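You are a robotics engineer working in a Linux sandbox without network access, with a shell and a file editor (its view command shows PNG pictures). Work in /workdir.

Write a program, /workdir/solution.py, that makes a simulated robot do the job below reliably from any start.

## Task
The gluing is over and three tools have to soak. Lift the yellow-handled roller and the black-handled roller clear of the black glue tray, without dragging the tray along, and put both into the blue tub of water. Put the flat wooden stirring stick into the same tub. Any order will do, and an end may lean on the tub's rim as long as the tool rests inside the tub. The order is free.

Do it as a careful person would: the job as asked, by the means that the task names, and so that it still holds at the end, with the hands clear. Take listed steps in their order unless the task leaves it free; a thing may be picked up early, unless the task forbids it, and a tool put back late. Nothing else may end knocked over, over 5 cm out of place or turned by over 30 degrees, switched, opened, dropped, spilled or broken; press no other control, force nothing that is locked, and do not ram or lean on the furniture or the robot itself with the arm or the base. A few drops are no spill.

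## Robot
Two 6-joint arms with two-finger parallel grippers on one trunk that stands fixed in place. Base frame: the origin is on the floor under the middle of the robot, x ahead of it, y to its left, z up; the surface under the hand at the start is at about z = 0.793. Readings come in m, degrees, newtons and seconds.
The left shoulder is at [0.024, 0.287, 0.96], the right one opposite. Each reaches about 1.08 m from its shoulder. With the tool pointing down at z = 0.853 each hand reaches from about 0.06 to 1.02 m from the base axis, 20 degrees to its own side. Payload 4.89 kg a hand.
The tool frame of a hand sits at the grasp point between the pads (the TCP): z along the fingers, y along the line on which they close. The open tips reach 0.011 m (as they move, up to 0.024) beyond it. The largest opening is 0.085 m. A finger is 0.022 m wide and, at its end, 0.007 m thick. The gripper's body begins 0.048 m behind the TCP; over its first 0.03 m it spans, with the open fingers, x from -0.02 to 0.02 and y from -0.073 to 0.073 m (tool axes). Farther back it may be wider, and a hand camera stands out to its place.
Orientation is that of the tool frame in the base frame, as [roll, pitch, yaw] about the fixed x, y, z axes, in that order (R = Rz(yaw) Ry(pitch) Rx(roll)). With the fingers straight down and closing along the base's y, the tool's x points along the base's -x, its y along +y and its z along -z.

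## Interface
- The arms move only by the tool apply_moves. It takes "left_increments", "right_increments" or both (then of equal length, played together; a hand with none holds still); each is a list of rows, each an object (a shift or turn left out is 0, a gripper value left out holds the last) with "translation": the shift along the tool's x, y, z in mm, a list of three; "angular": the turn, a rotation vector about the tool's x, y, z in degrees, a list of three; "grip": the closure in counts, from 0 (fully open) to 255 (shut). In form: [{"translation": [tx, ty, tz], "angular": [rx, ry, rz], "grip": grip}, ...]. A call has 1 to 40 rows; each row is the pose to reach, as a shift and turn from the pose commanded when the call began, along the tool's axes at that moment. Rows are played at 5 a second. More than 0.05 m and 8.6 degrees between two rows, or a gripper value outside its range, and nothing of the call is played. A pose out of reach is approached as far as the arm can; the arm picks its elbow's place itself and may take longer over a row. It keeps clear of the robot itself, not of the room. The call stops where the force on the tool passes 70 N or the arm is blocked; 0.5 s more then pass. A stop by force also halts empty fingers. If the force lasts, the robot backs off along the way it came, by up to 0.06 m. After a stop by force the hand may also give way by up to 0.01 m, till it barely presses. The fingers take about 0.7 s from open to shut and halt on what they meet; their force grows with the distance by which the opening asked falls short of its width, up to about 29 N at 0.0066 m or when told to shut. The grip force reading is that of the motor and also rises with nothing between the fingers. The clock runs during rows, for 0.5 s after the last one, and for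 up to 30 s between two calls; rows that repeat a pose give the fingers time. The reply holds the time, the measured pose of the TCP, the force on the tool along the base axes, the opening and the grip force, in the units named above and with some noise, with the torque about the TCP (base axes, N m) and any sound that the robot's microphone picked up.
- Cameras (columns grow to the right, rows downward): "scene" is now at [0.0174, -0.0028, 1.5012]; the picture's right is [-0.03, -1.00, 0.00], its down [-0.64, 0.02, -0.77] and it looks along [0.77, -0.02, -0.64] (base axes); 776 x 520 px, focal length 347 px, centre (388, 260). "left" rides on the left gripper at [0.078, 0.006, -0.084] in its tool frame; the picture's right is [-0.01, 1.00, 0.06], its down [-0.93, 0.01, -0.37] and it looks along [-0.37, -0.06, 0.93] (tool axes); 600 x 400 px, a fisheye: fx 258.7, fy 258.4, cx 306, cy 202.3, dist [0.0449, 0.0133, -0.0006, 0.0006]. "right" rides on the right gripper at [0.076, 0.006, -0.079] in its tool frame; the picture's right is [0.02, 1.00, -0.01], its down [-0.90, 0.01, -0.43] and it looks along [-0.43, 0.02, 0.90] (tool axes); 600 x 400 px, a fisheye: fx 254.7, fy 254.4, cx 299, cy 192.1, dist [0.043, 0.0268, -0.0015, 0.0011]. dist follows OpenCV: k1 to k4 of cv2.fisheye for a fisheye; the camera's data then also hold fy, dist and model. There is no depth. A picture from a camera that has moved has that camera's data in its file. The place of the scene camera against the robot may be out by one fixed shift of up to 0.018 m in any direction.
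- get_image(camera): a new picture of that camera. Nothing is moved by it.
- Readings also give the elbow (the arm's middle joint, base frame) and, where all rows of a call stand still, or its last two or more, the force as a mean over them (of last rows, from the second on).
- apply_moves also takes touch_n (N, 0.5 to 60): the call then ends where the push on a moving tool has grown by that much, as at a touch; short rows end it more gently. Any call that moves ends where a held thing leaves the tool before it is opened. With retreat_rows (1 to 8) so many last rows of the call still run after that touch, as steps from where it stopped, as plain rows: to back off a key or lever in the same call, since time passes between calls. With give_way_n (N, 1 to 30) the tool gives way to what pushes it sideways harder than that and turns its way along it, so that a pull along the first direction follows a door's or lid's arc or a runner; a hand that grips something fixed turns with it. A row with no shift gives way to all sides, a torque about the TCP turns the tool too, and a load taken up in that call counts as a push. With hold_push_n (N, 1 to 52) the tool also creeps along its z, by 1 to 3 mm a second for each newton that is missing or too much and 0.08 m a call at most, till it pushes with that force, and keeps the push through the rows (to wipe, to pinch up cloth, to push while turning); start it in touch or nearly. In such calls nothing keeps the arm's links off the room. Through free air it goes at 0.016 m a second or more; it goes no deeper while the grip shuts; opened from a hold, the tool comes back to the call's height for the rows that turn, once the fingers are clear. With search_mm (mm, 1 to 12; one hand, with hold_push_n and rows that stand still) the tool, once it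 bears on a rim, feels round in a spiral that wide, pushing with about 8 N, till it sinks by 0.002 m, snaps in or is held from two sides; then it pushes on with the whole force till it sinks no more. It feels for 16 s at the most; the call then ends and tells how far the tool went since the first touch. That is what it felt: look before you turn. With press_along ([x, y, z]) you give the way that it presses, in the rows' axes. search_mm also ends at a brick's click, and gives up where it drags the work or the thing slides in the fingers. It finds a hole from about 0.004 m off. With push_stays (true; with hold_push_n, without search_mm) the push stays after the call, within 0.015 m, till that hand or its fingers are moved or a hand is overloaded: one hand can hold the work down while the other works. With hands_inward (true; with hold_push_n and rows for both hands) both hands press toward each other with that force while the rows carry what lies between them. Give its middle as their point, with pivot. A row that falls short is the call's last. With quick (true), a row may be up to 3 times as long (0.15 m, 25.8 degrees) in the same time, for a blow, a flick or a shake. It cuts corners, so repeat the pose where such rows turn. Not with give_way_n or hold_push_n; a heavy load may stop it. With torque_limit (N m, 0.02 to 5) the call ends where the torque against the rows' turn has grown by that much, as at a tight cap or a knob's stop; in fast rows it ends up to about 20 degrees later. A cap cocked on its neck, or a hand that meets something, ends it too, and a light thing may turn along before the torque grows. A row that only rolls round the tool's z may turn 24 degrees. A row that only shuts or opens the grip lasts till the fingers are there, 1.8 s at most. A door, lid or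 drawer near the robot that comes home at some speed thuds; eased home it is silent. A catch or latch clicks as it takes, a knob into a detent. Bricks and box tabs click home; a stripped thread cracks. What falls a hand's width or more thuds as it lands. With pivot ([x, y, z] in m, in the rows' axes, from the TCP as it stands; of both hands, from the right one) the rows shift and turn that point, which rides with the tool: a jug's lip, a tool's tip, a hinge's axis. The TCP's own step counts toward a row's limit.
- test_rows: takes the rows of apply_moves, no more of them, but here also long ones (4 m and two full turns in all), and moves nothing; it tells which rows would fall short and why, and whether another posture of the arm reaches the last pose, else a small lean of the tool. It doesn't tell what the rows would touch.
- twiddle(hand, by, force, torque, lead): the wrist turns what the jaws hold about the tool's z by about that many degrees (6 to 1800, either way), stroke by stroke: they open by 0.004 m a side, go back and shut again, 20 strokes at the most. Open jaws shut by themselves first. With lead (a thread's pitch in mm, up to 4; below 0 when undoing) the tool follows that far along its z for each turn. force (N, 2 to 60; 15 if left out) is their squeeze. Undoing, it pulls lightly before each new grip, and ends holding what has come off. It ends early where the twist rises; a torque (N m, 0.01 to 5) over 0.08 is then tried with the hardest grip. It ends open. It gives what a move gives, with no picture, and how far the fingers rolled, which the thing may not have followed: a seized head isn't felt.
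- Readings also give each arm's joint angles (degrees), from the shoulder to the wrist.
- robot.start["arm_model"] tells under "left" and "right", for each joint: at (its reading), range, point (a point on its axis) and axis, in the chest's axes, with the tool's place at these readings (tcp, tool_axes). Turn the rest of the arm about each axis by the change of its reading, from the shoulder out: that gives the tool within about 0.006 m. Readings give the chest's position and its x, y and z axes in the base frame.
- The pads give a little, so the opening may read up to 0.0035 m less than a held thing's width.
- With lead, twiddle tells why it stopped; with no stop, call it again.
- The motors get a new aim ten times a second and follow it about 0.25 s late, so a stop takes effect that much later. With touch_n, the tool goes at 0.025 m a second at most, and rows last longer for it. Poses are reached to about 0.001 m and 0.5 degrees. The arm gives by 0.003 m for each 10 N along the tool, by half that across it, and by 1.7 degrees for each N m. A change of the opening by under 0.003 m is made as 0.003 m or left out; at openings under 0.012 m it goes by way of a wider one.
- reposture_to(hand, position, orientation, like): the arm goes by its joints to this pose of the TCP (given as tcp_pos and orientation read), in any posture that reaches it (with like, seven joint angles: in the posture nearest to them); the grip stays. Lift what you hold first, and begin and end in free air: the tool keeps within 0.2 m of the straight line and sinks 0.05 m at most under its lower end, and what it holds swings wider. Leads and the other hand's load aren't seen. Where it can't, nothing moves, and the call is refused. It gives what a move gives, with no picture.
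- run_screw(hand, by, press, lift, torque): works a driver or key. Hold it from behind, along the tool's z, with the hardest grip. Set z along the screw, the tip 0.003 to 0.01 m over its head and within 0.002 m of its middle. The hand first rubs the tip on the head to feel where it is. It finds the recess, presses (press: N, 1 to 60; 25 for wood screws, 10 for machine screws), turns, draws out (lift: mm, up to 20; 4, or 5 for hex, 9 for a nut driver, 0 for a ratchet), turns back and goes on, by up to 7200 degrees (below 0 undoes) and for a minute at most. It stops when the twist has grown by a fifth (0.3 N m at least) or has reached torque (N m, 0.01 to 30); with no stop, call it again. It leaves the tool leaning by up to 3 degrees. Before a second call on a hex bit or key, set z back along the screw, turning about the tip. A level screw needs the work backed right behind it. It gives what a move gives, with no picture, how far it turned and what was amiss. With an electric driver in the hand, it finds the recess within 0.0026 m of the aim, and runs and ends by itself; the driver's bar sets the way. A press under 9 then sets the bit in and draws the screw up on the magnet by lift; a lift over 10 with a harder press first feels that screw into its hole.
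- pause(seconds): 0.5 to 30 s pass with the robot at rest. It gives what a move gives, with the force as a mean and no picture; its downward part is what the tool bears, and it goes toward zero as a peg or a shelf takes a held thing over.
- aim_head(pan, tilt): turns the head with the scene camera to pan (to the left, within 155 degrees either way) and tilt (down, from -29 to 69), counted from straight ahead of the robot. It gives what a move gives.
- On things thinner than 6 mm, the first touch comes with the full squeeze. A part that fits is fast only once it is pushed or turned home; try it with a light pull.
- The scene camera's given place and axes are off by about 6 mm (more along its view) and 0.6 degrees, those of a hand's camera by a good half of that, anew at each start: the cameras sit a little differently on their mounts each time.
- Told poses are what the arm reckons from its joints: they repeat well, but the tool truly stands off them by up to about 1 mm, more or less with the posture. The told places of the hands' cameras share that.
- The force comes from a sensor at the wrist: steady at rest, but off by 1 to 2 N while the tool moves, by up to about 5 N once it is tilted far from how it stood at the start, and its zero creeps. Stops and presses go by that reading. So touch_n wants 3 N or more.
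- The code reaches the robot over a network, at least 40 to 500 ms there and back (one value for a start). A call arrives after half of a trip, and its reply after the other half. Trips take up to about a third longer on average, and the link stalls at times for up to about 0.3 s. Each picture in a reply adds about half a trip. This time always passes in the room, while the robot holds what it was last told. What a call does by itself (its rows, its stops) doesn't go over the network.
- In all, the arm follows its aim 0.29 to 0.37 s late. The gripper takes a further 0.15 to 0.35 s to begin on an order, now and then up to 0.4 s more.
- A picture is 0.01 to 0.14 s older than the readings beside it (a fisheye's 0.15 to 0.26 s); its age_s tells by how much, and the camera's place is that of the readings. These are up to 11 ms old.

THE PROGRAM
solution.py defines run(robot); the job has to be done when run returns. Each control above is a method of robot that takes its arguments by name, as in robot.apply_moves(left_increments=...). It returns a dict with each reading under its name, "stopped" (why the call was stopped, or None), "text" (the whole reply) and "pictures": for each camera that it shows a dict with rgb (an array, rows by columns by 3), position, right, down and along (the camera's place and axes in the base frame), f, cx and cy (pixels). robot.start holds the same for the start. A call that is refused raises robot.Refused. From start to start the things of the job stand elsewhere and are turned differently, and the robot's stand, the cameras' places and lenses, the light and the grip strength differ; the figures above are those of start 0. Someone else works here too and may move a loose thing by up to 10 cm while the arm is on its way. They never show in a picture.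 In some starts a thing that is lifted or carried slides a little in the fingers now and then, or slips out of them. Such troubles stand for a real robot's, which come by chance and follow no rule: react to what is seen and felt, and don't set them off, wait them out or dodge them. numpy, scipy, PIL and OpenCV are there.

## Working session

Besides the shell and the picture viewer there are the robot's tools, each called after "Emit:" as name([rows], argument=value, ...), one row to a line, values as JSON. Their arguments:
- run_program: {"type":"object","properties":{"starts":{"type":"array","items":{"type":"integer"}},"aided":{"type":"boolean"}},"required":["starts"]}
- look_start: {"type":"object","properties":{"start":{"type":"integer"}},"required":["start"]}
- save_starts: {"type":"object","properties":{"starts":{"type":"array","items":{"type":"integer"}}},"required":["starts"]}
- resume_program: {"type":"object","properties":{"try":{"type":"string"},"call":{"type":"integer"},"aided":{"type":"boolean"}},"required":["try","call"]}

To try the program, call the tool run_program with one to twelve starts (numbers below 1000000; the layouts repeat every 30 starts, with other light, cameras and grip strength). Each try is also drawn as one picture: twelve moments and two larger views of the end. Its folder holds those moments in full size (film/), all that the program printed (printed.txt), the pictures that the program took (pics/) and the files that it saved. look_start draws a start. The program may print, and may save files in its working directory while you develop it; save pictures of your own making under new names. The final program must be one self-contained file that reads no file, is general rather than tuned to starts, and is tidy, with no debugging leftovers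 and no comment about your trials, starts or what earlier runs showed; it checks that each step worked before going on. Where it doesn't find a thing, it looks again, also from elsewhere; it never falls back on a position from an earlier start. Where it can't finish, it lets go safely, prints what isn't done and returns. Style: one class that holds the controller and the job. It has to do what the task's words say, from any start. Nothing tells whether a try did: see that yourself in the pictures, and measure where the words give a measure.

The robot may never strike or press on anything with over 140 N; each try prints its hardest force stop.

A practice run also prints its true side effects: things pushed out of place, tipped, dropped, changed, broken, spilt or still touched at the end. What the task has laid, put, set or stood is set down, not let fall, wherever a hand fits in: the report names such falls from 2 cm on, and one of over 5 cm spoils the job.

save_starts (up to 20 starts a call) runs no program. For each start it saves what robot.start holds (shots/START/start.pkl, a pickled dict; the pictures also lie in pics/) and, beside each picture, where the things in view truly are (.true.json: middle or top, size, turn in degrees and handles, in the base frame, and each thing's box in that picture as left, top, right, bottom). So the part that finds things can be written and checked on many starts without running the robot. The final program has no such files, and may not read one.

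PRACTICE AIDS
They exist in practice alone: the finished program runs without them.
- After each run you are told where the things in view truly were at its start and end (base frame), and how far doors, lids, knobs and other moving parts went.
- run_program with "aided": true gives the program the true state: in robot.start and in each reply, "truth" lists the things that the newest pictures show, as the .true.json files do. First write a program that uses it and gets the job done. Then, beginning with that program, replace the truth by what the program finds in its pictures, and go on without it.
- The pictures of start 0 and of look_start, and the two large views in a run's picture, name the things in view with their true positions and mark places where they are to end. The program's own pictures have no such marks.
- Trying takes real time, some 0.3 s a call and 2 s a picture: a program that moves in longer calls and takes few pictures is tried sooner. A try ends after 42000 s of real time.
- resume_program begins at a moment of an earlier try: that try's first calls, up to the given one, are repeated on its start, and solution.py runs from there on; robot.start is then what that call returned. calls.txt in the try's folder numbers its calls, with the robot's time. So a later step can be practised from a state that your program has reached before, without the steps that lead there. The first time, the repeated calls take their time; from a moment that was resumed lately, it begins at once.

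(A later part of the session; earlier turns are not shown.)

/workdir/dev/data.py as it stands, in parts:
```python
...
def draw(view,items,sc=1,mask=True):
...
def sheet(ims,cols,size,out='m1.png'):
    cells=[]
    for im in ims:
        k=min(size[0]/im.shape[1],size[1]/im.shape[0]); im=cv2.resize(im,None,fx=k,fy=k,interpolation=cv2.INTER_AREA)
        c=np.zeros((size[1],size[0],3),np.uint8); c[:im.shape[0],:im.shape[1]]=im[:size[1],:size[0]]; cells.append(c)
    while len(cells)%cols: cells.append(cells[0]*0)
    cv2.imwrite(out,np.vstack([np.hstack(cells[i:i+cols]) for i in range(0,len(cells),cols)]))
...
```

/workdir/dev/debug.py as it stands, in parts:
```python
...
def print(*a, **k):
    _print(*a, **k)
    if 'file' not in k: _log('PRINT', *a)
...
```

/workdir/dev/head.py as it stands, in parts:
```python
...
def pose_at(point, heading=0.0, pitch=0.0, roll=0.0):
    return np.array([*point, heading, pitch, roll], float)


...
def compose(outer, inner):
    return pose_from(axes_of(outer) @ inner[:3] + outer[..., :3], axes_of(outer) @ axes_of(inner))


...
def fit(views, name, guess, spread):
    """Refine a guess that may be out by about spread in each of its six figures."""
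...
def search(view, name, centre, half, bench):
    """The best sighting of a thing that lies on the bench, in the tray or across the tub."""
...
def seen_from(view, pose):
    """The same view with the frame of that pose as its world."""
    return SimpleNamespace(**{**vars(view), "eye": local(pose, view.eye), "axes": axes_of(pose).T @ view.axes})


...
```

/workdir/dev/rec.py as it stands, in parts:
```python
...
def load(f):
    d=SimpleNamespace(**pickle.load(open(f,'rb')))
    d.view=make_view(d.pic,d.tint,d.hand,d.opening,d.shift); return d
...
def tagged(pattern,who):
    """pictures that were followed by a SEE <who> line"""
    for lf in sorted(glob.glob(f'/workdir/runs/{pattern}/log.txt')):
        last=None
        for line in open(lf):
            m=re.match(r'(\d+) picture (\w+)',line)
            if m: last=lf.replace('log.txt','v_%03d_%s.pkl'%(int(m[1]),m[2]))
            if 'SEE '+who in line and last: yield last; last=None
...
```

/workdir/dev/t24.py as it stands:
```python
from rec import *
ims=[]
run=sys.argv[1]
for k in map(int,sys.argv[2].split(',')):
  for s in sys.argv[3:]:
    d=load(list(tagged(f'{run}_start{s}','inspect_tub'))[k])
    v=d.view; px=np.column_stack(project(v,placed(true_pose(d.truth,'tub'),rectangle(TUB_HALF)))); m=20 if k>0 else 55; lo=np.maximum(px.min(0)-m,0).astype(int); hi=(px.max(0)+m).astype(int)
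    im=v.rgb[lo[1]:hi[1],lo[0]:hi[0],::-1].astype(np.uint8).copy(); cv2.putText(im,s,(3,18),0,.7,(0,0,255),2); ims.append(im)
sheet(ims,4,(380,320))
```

View /workdir/dev/m1.png

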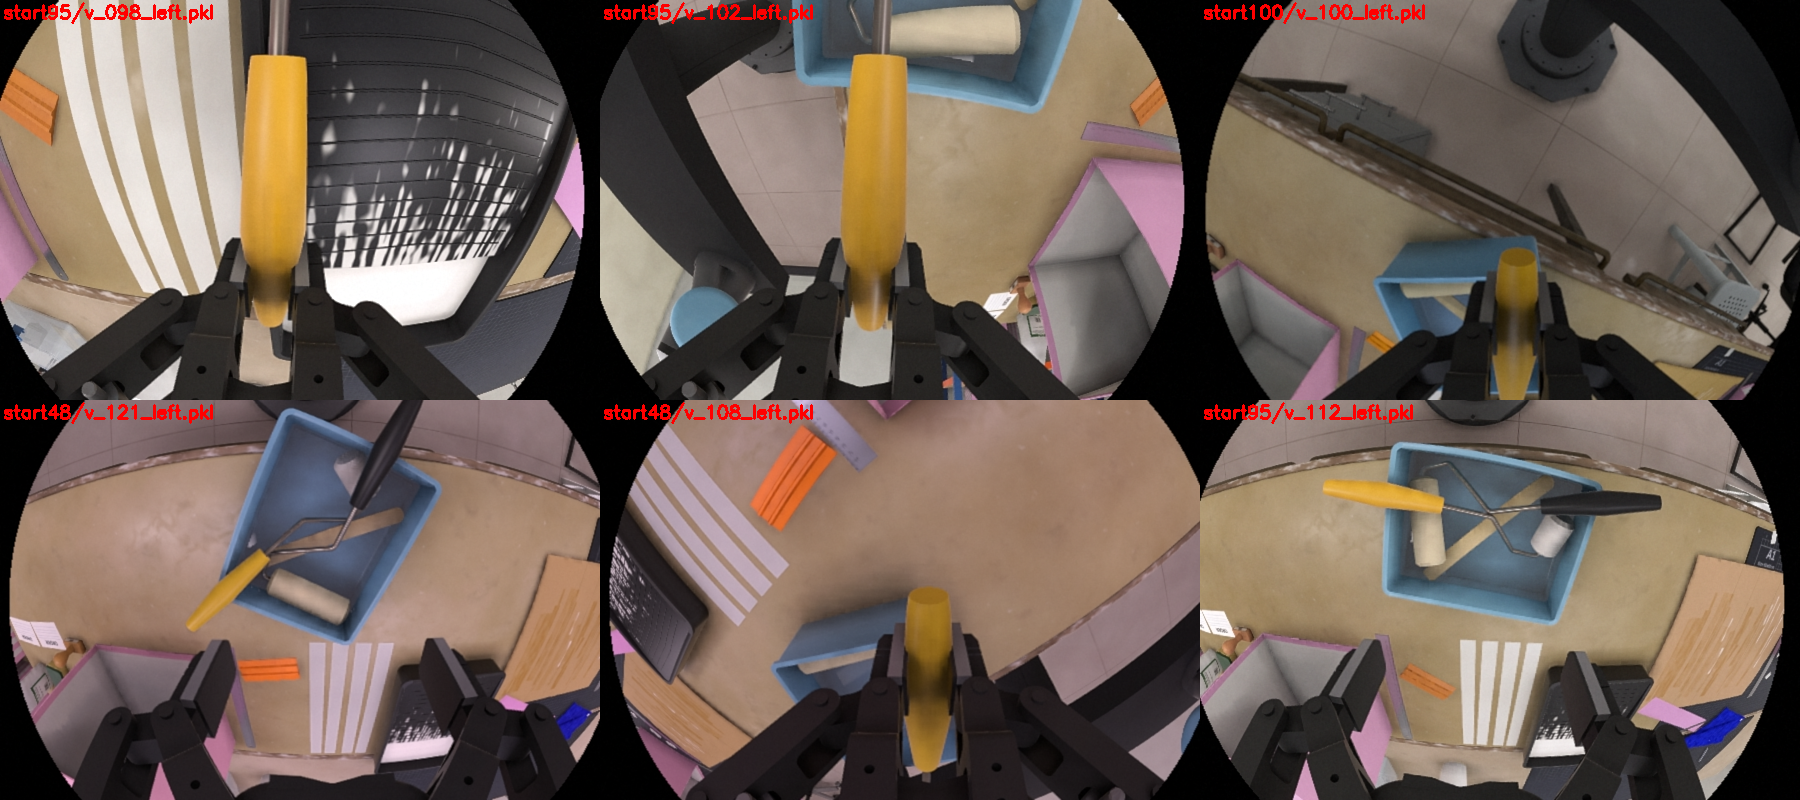

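```bash
cd /workdir/dev && cat > t41.py <<'E'
import glob,re,sys,numpy as np
R={}
for lf in sorted(sum([glob.glob(f'../runs/{p}*/log.txt') for p in sys.argv[1:]],[])):
    tr=None
    for line in open(lf):
        m=re.search(r'true-in-hand \[([^]]*)\]',line)
        if m: tr=np.array(m[1].split(),float)
        m=re.search(r'SEE watch_load (\w+) (\w+) \[([^]]*)\] e(\S+) c(\S+) s(\S+)',line)
        if m:
            p=np.array(m[3].split(),float); back=abs(p[3])>90 and m[1]!='stick'
            R.setdefault(m[1]+('-back' if back else ''),[]).append((lf[8:11]+'_'+lf.split('start')[1][:-8],*tr,*(p[[0,2,4]]-tr),float(m[4]),float(m[5])))
np.set_printoptions(precision=2,suppress=True,linewidth=150)
for k,v in R.items():
    A=np.array([r[1:] for r in v]); print(k,len(A),'true x z pitch | err x z pitch | e c'); print(np.percentile(A,[0,5,50,95,100],axis=0))
    for r in v:
        if k.endswith('back') or (k!='stick' and (abs(r[3])>3 or r[2]<-9 or abs(r[6])>4)): print('   ',r[0],np.array(r[1:]))
E
python3 t41.py 012 017 021
```

```text
stick 60 true x z pitch | err x z pitch | e c
[[ -8.6  -18.7   -5.8   -2.4   -8.7  -10.9    0.75   0.9 ]
 [ -1.61 -16.59  -4.5   -1.4   -4.91  -6.95   0.83   0.91]
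 [  0.8   -8.45   3.8   -0.5   -2.35  -0.2    0.94   0.98]
 [  4.11  -5.89   7.51   0.7    0.4   10.45   0.97   1.  ]
 [  4.5   -4.6    9.2    7.3    3.5   12.4    0.98   1.  ]]
black 64 true x z pitch | err x z pitch | e c
[[ 20.8  -17.5   -0.9   -3.   -15.3   -9.9    0.58   0.98]
 [ 22.32 -16.65  -0.8   -1.33 -12.94  -5.24   0.64   1.  ]
 [ 24.3   -1.7    0.35   0.8   -4.1    0.3    0.85   1.  ]
 [ 26.05   6.68   8.45   3.29   0.48   5.2    0.98   1.  ]
 [ 26.8    9.1   10.3    4.5    2.1    7.8    0.99   1.  ]]
    012_0 [25.3  -0.9   4.    0.   -4.5  -2.3   0.98  1.  ]
    012_12 [23.5   1.6   4.9   3.7  -8.7  -3.4   0.96  0.99]
    012_16 [ 25.3    6.     5.8    0.9  -13.    -3.6    0.86   1.  ]
    012_4 [23.7  -1.6   0.4   0.1  -5.7   5.3   0.64  1.  ]
    012_5 [ 24.1 -16.1   0.3   0.6  -2.8   2.    0.7   1. ]
    012_5 [ 24.1  -17.4    6.1    1.5   -4.6   -0.7    0.74   1.  ]
    012_8 [24.7  -1.4   5.    0.7  -3.1   0.6   0.94  1.  ]
    012_9 [ 25.4    8.1    8.6   -0.9  -13.1   -5.3    0.97   1.  ]
    017_32 [25.2  -1.7   1.8  -1.5  -4.2   4.9   0.65  1.  ]
    017_35 [ 25.3  -16.7   -0.4   -0.1   -0.8    2.4    0.89   1.  ]
    017_35 [ 25.4  -11.     4.    -2.6  -11.1    7.8    0.72   1.  ]
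    017_36 [25.1   4.2   5.7  -0.5  -7.4  -4.7   0.99  1.  ]
    017_40 [24.6  -1.9  -0.    0.8  -5.    4.2   0.92  1.  ]
    017_40 [ 25.1    6.8    8.2    0.6  -12.6   -6.5    0.96   1.  ]
    017_44 [24.1  -3.3   0.   -0.1  -3.2   5.2   0.94  1.  ]
    017_44 [ 26.4    9.1   10.3   -3.   -15.3   -4.9    0.98   1.  ]
    017_48 [22.3  -5.    8.5   4.5  -2.6  -2.2   0.83  1.  ]
    017_65 [ 23.6  -16.8    0.3    0.    -3.3    5.5    0.58   1.  ]
    017_65 [24.7  -8.9   8.8   0.7  -9.2  -6.2   0.82  1.  ]
    021_100 [ 25.1    8.8    8.2    0.9  -13.5   -9.9    0.99   1.  ]
    021_102 [24.7   1.1   4.1   2.4  -6.5  -1.5   0.87  1.  ]
    021_109 [23.2   4.9   4.4   0.8  -8.2  -2.9   0.88  1.  ]
    021_32 [24.3   2.4   2.4  -1.4  -8.7   5.2   0.63  1.  ]
    021_35 [ 26.1  -16.    -0.8    0.3    0.1   -0.8    0.88   1.  ]
    021_35 [ 26.7  -16.2    3.7    0.5   -2.2    1.6    0.87   1.  ]
    021_64 [20.8   0.3   4.2   1.3  -4.3   3.1   0.67  1.  ]
    021_95 [ 22.5  -16.4    0.8    3.    -4.1    1.     0.67   1.  ]
    021_95 [ 23.5  -17.5    4.6    4.5   -4.3   -3.2    0.84   1.  ]
yellow 64 true x z pitch | err x z pitch | e c
[[ 23.6   -8.6   -2.2   -6.8  -16.5   -7.8    0.5    0.47]
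 [ 24.12  -6.99  -1.47  -4.12  -6.63  -3.46   0.73   0.77]
 [ 25.7   -4.4   -0.1   -0.6   -1.    -0.05   0.91   0.94]
 [ 27.48  -0.35   7.13   2.2    2.35   4.46   0.99   1.  ]
 [ 28.2   13.2   15.4    3.7    3.6    7.4    0.99   1.  ]]
    012_0 [25.8  -8.    6.2  -1.6   3.5   1.6   0.93  1.  ]
    012_12 [25.6  -5.1   4.    0.6  -3.6   0.4   0.93  1.  ]
    012_12 [25.4  -4.3   4.9   0.9  -4.3  -0.3   0.95  1.  ]
    012_12 [24.6  -6.    7.3   3.1  -4.5  -1.6   0.92  1.  ]
    012_17 [26.8  -4.8   3.1  -2.    0.4   2.5   0.61  0.89]
    012_4 [24.1  -5.    3.6   2.2  -3.   -0.2   0.73  0.95]
    012_8 [25.6  -4.7  -1.2  -0.6  -2.4   4.6   0.76  0.99]
    012_8 [25.4  -2.2   4.3   1.5  -5.6  -1.4   0.98  1.  ]
    012_9 [26.3   1.8   5.8  -2.2  -6.8  -3.2   0.99  1.  ]
    017_36 [24.8  -0.3   3.3  -0.8  -2.6  -1.8   0.98  0.9 ]
    017_40 [26.7  -6.8   9.4  -5.6   1.7  -4.8   0.76  0.89]
    017_44 [26.1  -3.9  -0.1  -3.7   0.2   7.4   0.97  0.88]
    017_44 [ 27.8   13.2   15.4   -5.7  -16.5   -7.8    0.97   1.  ]
    021_100 [25.7  -2.8  -0.3  -6.8  -5.3   5.8   0.5   0.67]
    021_102 [25.7  -6.    7.7  -1.2  -2.2   1.4   0.86  1.  ]
    021_102 [28.2  -5.8  -2.2  -3.    1.1   4.8   0.9   0.96]
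    021_102 [27.3  -1.3   4.8  -2.6  -2.7  -0.5   0.94  1.  ]
    021_103 [ 24.9   2.6   5.2   1.1 -11.4  -3.9   0.9   1. ]
    021_109 [26.5  -6.9   6.2  -4.2   2.5   3.6   0.79  1.  ]
    021_98 [27.   -2.8   3.7  -2.8  -3.6   0.2   0.78  1.  ]
yellow-back 8 true x z pitch | err x z pitch | e c
[[-28.1   -4.9   -0.2   -6.7  -25.9  -39.8    0.5    0.9 ]
 [-28.    -4.48   0.22  -4.74 -25.45 -32.31   0.61   0.91]
 [-25.8    8.05  10.55   0.3  -13.55 -16.25   0.96   1.  ]
 [-24.6   17.73  19.49   2.69   6.94  -0.36   0.98   1.  ]
 [-24.6   18.4   19.7    3.     9.6    0.9    0.98   1.  ]]
    017_35 [-26.3   16.4   16.7    1.3  -24.   -16.2    0.96   1.  ]
    017_35 [-28.1   18.4   19.1    3.   -25.9  -18.4    0.98   1.  ]
    017_65 [-24.6   -2.1    1.    -1.1   -4.4    0.9    0.97   0.92]
    017_65 [-24.6    2.9    4.5   -1.    -9.5   -2.7    0.96   0.97]
    021_35 [-27.7   16.5   16.6    1.9  -24.6  -15.6    0.97   1.  ]
    021_35 [-27.8   13.2   19.7    2.1  -17.6  -16.3    0.98   1.  ]
    021_95 [-25.3   -3.7   -0.2   -0.7    2.   -17.     0.81   0.9 ]
    021_95 [-25.1  -4.9   2.9  -6.7   9.6 -39.8   0.5   1. ]
```

```bash
cd /workdir/dev && grep -H "calibrate" ../runs/021_start*/log.txt | sed -E 's/ +/ /g; s/.*start//; s/.log.txt. SEE calibrate fingers//' | paste - - ; cat > t40.py <<'E'
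from rec import *
ims=[]
for run,s,p in [('021',95,[-.0253,0,-.0037,180,0,0]),('021',35,[-.0265,0,-.003,180,0,0]),('017',65,[-.0246,0,-.003,180,0,0]),('021',100,[.026,0,-.003,0,0,0]),('017',44,[.026,0,-.0039,0,0,0]),('021',48,[.0237,0,-.006,0,0,0])]:
    d=load(next(tagged(f'{run}_start{s}','watch_load yellow'))); v=seen_from(d.view,d.hand); print(v.eye*1e3,v.fx)
    ims.append(draw(v,[('yellow',np.array(p))],3,True)[:,620:1220])
sheet(ims,6,(300,600))
E
python3 t40.py
```

```text
100 ok [2.5 0.5 1.8 0. 0. 0. ] e0.86 c1.00 s1.00 	100 ok [ 0.9 -1.7 -0.3 0. 0. 0. ] e0.82 c1.00 s1.00 
102 ok [-1.7 2.2 0.7 0. 0. 0. ] e0.87 c1.00 s1.00 	102 ok [-0.7 0.5 1.4 0. 0. 0. ] e0.88 c1.00 s1.00 
103 ok [ 2.9 -2.1 -1.8 0. 0. 0. ] e0.82 c1.00 s1.00 	103 ok [-1.8 -1.2 -4.6 0. 0. 0. ] e0.88 c1.00 s1.00 
109 ok [-0.2 0.1 -3.8 0. 0. 0. ] e0.88 c1.00 s1.00 	109 ok [ 3.5 0.2 -5.5 0. 0. 0. ] e0.87 c1.00 s1.00 
18 ok [-1.8 -0.3 4.7 0. 0. 0. ] e0.83 c1.00 s1.00 	18 ok [-4.3 0.7 7.4 0. 0. 0. ] e0.86 c1.00 s1.00 
32 ok [-0.3 -1. 3.1 0. 0. 0. ] e0.88 c1.00 s1.00 	32 ok [ 3.7 1.7 -3.5 0. 0. 0. ] e0.88 c1.00 s1.00 
35 ok [ 1.5 -0.8 -8.8 0. 0. 0. ] e0.86 c1.00 s1.00 	35 ok [ 2.7 -3.3 -0.7 0. 0. 0. ] e0.88 c1.00 s1.00 
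45 ok [-3.1 -4.3 4.1 0. 0. 0. ] e0.87 c1.00 s1.00 	45 ok [ 1.5 2.6 -1.9 0. 0. 0. ] e0.89 c1.00 s1.00 
48 ok [-5.2 2.1 5.1 0. 0. 0. ] e0.81 c1.00 s1.00 	48 ok [3.4 1.7 0.6 0. 0. 0. ] e0.86 c1.00 s1.00 
64 ok [-5.9 -0. 9.7 0. 0. 0. ] e0.89 c1.00 s1.00 	64 ok [-0.9 -2.1 -2.7 0. 0. 0. ] e0.86 c1.00 s1.00 
95 ok [-2.3 -2.4 6.4 0. 0. 0. ] e0.79 c1.00 s1.00 	95 ok [ 2.6 1.3 -2.5 0. 0. 0. ] e0.86 c1.00 s1.00 
98 ok [-0.8 4.8 1.7 0. 0. 0. ] e0.88 c1.00 s1.00 	98 ok [ 5.2 0.4 -4. 0. 0. 0. ] e0.89 c1.00 s1.00 
[-80.1   4.3  75.7] 258.3
[-82.3   1.5  91.6] 255.3
[-78.8  -0.6  72.2] 271.6
[-84.6  -1.3  78. ] 250.7
[-78.2   0.7  89.9] 259.3
[-74.6  -2.6  77.8] 266.1
```

View /workdir/dev/m1.png

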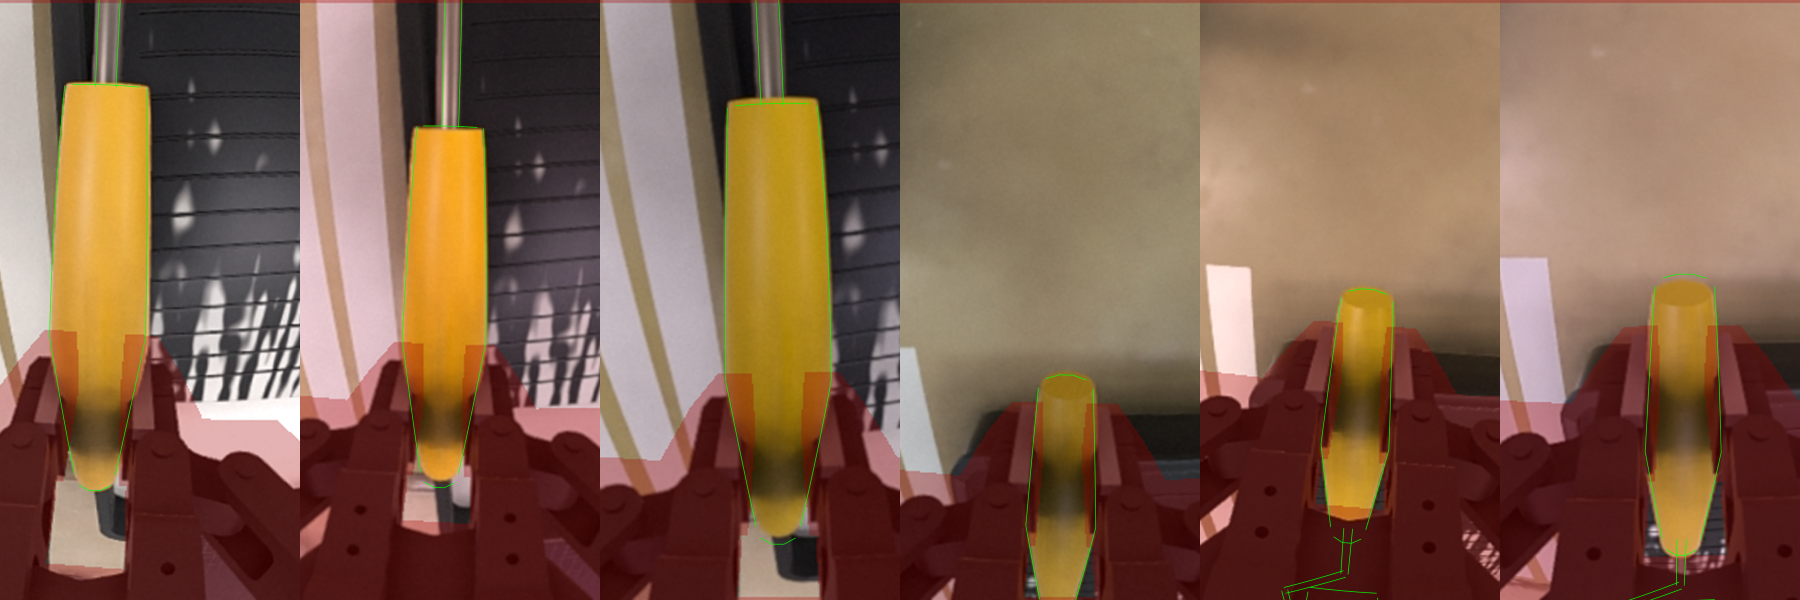

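```bash
cd /workdir/dev && cat > t42.py <<'E'
from rec import *
from multiprocessing import Pool
G=[]
for lf in sorted(sum([glob.glob(f'../runs/{p}*/log.txt') for p in ('012','017','021')],[])):
    cur=None; fresh=True
    for line in open(lf):
        if 'SEE refit' in line: fresh=True
        m=re.search(r'\[([^]]*)\] F.*true-in-hand \[([^]]*)\]',line)
        if m:
            tr=np.array(m[2].split(),float)
            if fresh: first=tr; fresh=False; cur=None
        m=re.match(r'(\d+) picture (\w+)',line)
        if m: last=lf.replace('log.txt','v_%03d_%s.pkl'%(int(m[1]),m[2]))
        m=re.search(r'SEE watch_load (black|yellow)',line)
        if m:
            z0=first[1] if abs(first[2])<2 else -3.
            if cur is None: cur=(m[1],np.array([first[0]/1e3,0,z0/1e3-.0015,0 if first[0]>0 else 180,0,2]),[]); G.append(cur)
            cur[2].append((last,np.degrees(np.arcsin((z0-tr[1]+66.7*np.sin(np.radians(tr[2])))/92))))
def curves(g):
    name,pose,obs=g; out=[]
    for f,p in obs:
        d=load(f); v=seen_from(d.view,d.hand); way=np.cos(np.radians(pose[3]))
        S=[fit([v],name,compose(pose_at((0,0,0),pitch=way*sag),pose),SP) for sag in range(-8,25,4)]
        out.append((f[8:],name,way,p,np.array([s.merit for s in S]),np.array([s.edge for s in S]),np.array([s.pose[0] for s in S])))
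    return out
SP=eval(sys.argv[1])
with Pool(2) as p: R=sum(p.map(curves,G),[])
pickle.dump(R,open('t42.pkl','wb')); sag=np.arange(-8,25,4); np.set_printoptions(precision=2)
for k in (0,.002,.004,.006,.01,1):
    e=np.array([sag[2:][np.argmax(r[4][2:]-k*sag[2:])]-r[3] for r in R]); print(k,'rms %.1f'%np.sqrt((e**2).mean()),np.percentile(e,[0,2,10,90,98,100]))
for r in R:
    if r[3]>3.5 or r[2]<0 or sag[r[4].argmax()]-r[3]>6: print(r[0][:-9],r[1][0],'p%.0f'%r[3],(100*(r[4]-r[4][2])).round().astype(int),'e%.2f'%r[5][2])
E
export OMP_NUM_THREADS=1; time python3 t42.py "(.003,.0012,.0012,1,0,2)"
```

```text
0 rms 3.9 [-3.22 -2.93 -0.39  5.05 12.1  16.22]
0.002 rms 2.8 [-3.22 -2.93 -0.98  4.51  8.02 12.14]
0.004 rms 2.0 [-7.22 -3.39 -1.5   3.66  4.62  7.77]
0.006 rms 1.9 [-7.22 -4.52 -1.82  1.22  4.35  7.77]
0.01 rms 1.8 [-7.22 -5.92 -2.77  0.88  3.09  7.77]
1 rms 1.9 [-7.22 -6.55 -3.14  0.69  1.22  1.35]
012_start0/v_101 y p6 [-12  -2   0   2   4  -3  -9 -16 -17] e0.89
012_start12/v_101 y p4 [ -6  -5   0   1   1  -1 -12 -10 -20] e0.95
012_start12/v_107 y p4 [-12  -8   0   3   3  -3 -15 -16 -14] e0.95
012_start12/v_138 y p7 [-10  -7   0   4   3   0 -12  -9 -10] e0.92
012_start4/v_069 b p0 [ -2   2   0   4   8  -4  -7 -16 -13] e0.67
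012_start5/v_071 b p5 [ -5  -5   0  13   7   1  -2  -7 -10] e0.54
017_start32/v_121 y p-0 [ -8  -6   0  -3 -11  -6   1  -1 -14] e0.89
017_start35/v_091 b p-1 [ -5   0   0   1  -1   1  -5  -4 -13] e0.99
017_start35/v_117 y p-0 [-1 -2  0 -2 -1 -2 -9 -9 -9] e0.97
017_start35/v_121 y p0 [-2 -2  0  0  0 -1 -6 -7 -8] e0.98
017_start40/v_099 y p7 [ -2  -1   0   3   2   6   1 -10  -3] e0.61
017_start44/v_116 y p0 [ -6  -5   0   2   2  -1  -3  -8 -10] e0.98
017_start48/v_093 b p7 [-11  -3   0   1   0  -1  -9 -18 -23] e0.85
017_start49/v_096 y p0 [-4  1  0 -5  2 -2  0 -3 -3] e0.77
017_start65/v_097 y p1 [-5 -1  0  1 -2 -7 -6 -7 -2] e0.98
017_start65/v_101 y p0 [-9  0  0  1 -1 -4 -6 -3 -1] e0.96
021_start102/v_117 y p6 [ -9  -2   0   8  10  -6  10  -8 -21] e0.72
021_start109/v_123 y p6 [-20 -11   0   1   0 -13  -4 -14 -22] e0.83
021_start32/v_069 b p0 [ -8  -4   0  -3   1  -4 -15 -22 -24] e0.81
021_start35/v_098 y p-0 [ 1  1  0  4  1  0 -4 -3 -3] e0.96
021_start35/v_102 y p4 [-11   0   0   2   2   4   4   3   1] e0.99
021_start95/v_072 b p4 [-22 -13   0   2  -8  -9 -26 -24 -24] e0.77
021_start95/v_098 y p-0 [-5 -1  0 -2  1  4  0 -1  1] e0.95
021_start95/v_102 y p3 [-4  1  0  3  3  2  1  1  1] e0.79
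real	0m42.981s
user	1m18.511s
sys	0m0.902s
```

```bash
cd /workdir/dev && python3 t24.py 021 -1 35 45 32 48 95 98 64 109 102 103 18 100; grep -h END ../runs/021_start{35,45,32,48,95,98,64,109,102,103,18,100}/log.txt | sed 's/\.0//g' | cut -c1-150
```

```text
END cpu 47 {'black': [104, -14, 8, 179, 15, 5], 'yellow': [-108, 44, 11, -1, 16, 38], 'stick': [-4, 13, -52, -140, -8, 0]} bench 0.791275
END cpu 49 {'black': [-99, 11, 9, 3, 16, 11], 'yellow': [103, -43, 8, 180, 18, 17], 'stick': [6, -1, -51, 49, 10, 0]} bench 0.792695
END cpu 47 {'black': [106, -15, 6, -180, 17, -0], 'yellow': [-106, 65, 11, -11, 16, 29], 'stick': [10, 5, -56, -133, 7, 0]} bench 0.7897000000000001
END cpu 48 {'black': [-99, 15, 4, 1, 15, 8], 'yellow': [93, -72, -0, 152, 23, 63], 'stick': [8, 8, -48, -47, -4, -0]} bench 0.7945800000000001
END cpu 45 {'black': [100, 63, 10, -159, 16, 15], 'yellow': [-101, 31, 10, -7, 16, 21], 'stick': [-10, -12, -47, -127, 14, 0]} bench 0.791885
END cpu 50 {'black': [-105, 15, -1, 0, 14, 8], 'yellow': [104, -38, 7, -179, 15, 33], 'stick': [2, -7, -45, -36, 2, 0]} bench 0.7955000000000001
END cpu 51 {'black': [-100, 16, 9, 3, 13, 15], 'yellow': [-100, -77, 5, 41, 15, -5], 'stick': [-24, -6, -46, 137, 2, 0]} bench 0.800375
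END cpu 54 {'black': [-107, 13, 11, 0, 15, 4], 'yellow': [104, -40, 9, 179, 16, 33], 'stick': [0, 4, -50, 49, 18, 0]} bench 0.7909
END cpu 71 {'black': [-100, 12, 9, 2, 16, 4], 'yellow': [101, -70, 9, 169, 18, 11], 'stick': [1, 2, -45, 51, 4, -0]} bench 0.795145
END cpu 53 {'black': [-100, 11, 8, 4, 15, 10], 'yellow': [102, -39, 9, 180, 18, 25], 'stick': [11, 0, -50, 46, 7, 0]} bench 0.7914359999999999
END cpu 64 {'black': [-110, 14, 8, 1, 16, 7], 'yellow': [99, 40, 7, -157, 13, 142], 'stick': [-2, -3, -48, -40, -1, -0]} bench 0.794136
END cpu 55 {'black': [102, -18, 7, -177, 15, 24], 'yellow': [-101, 48, 12, -8, 17, 26], 'stick': [14, 11, -51, 42, 8, 0]} bench 0.8026000000000001
```

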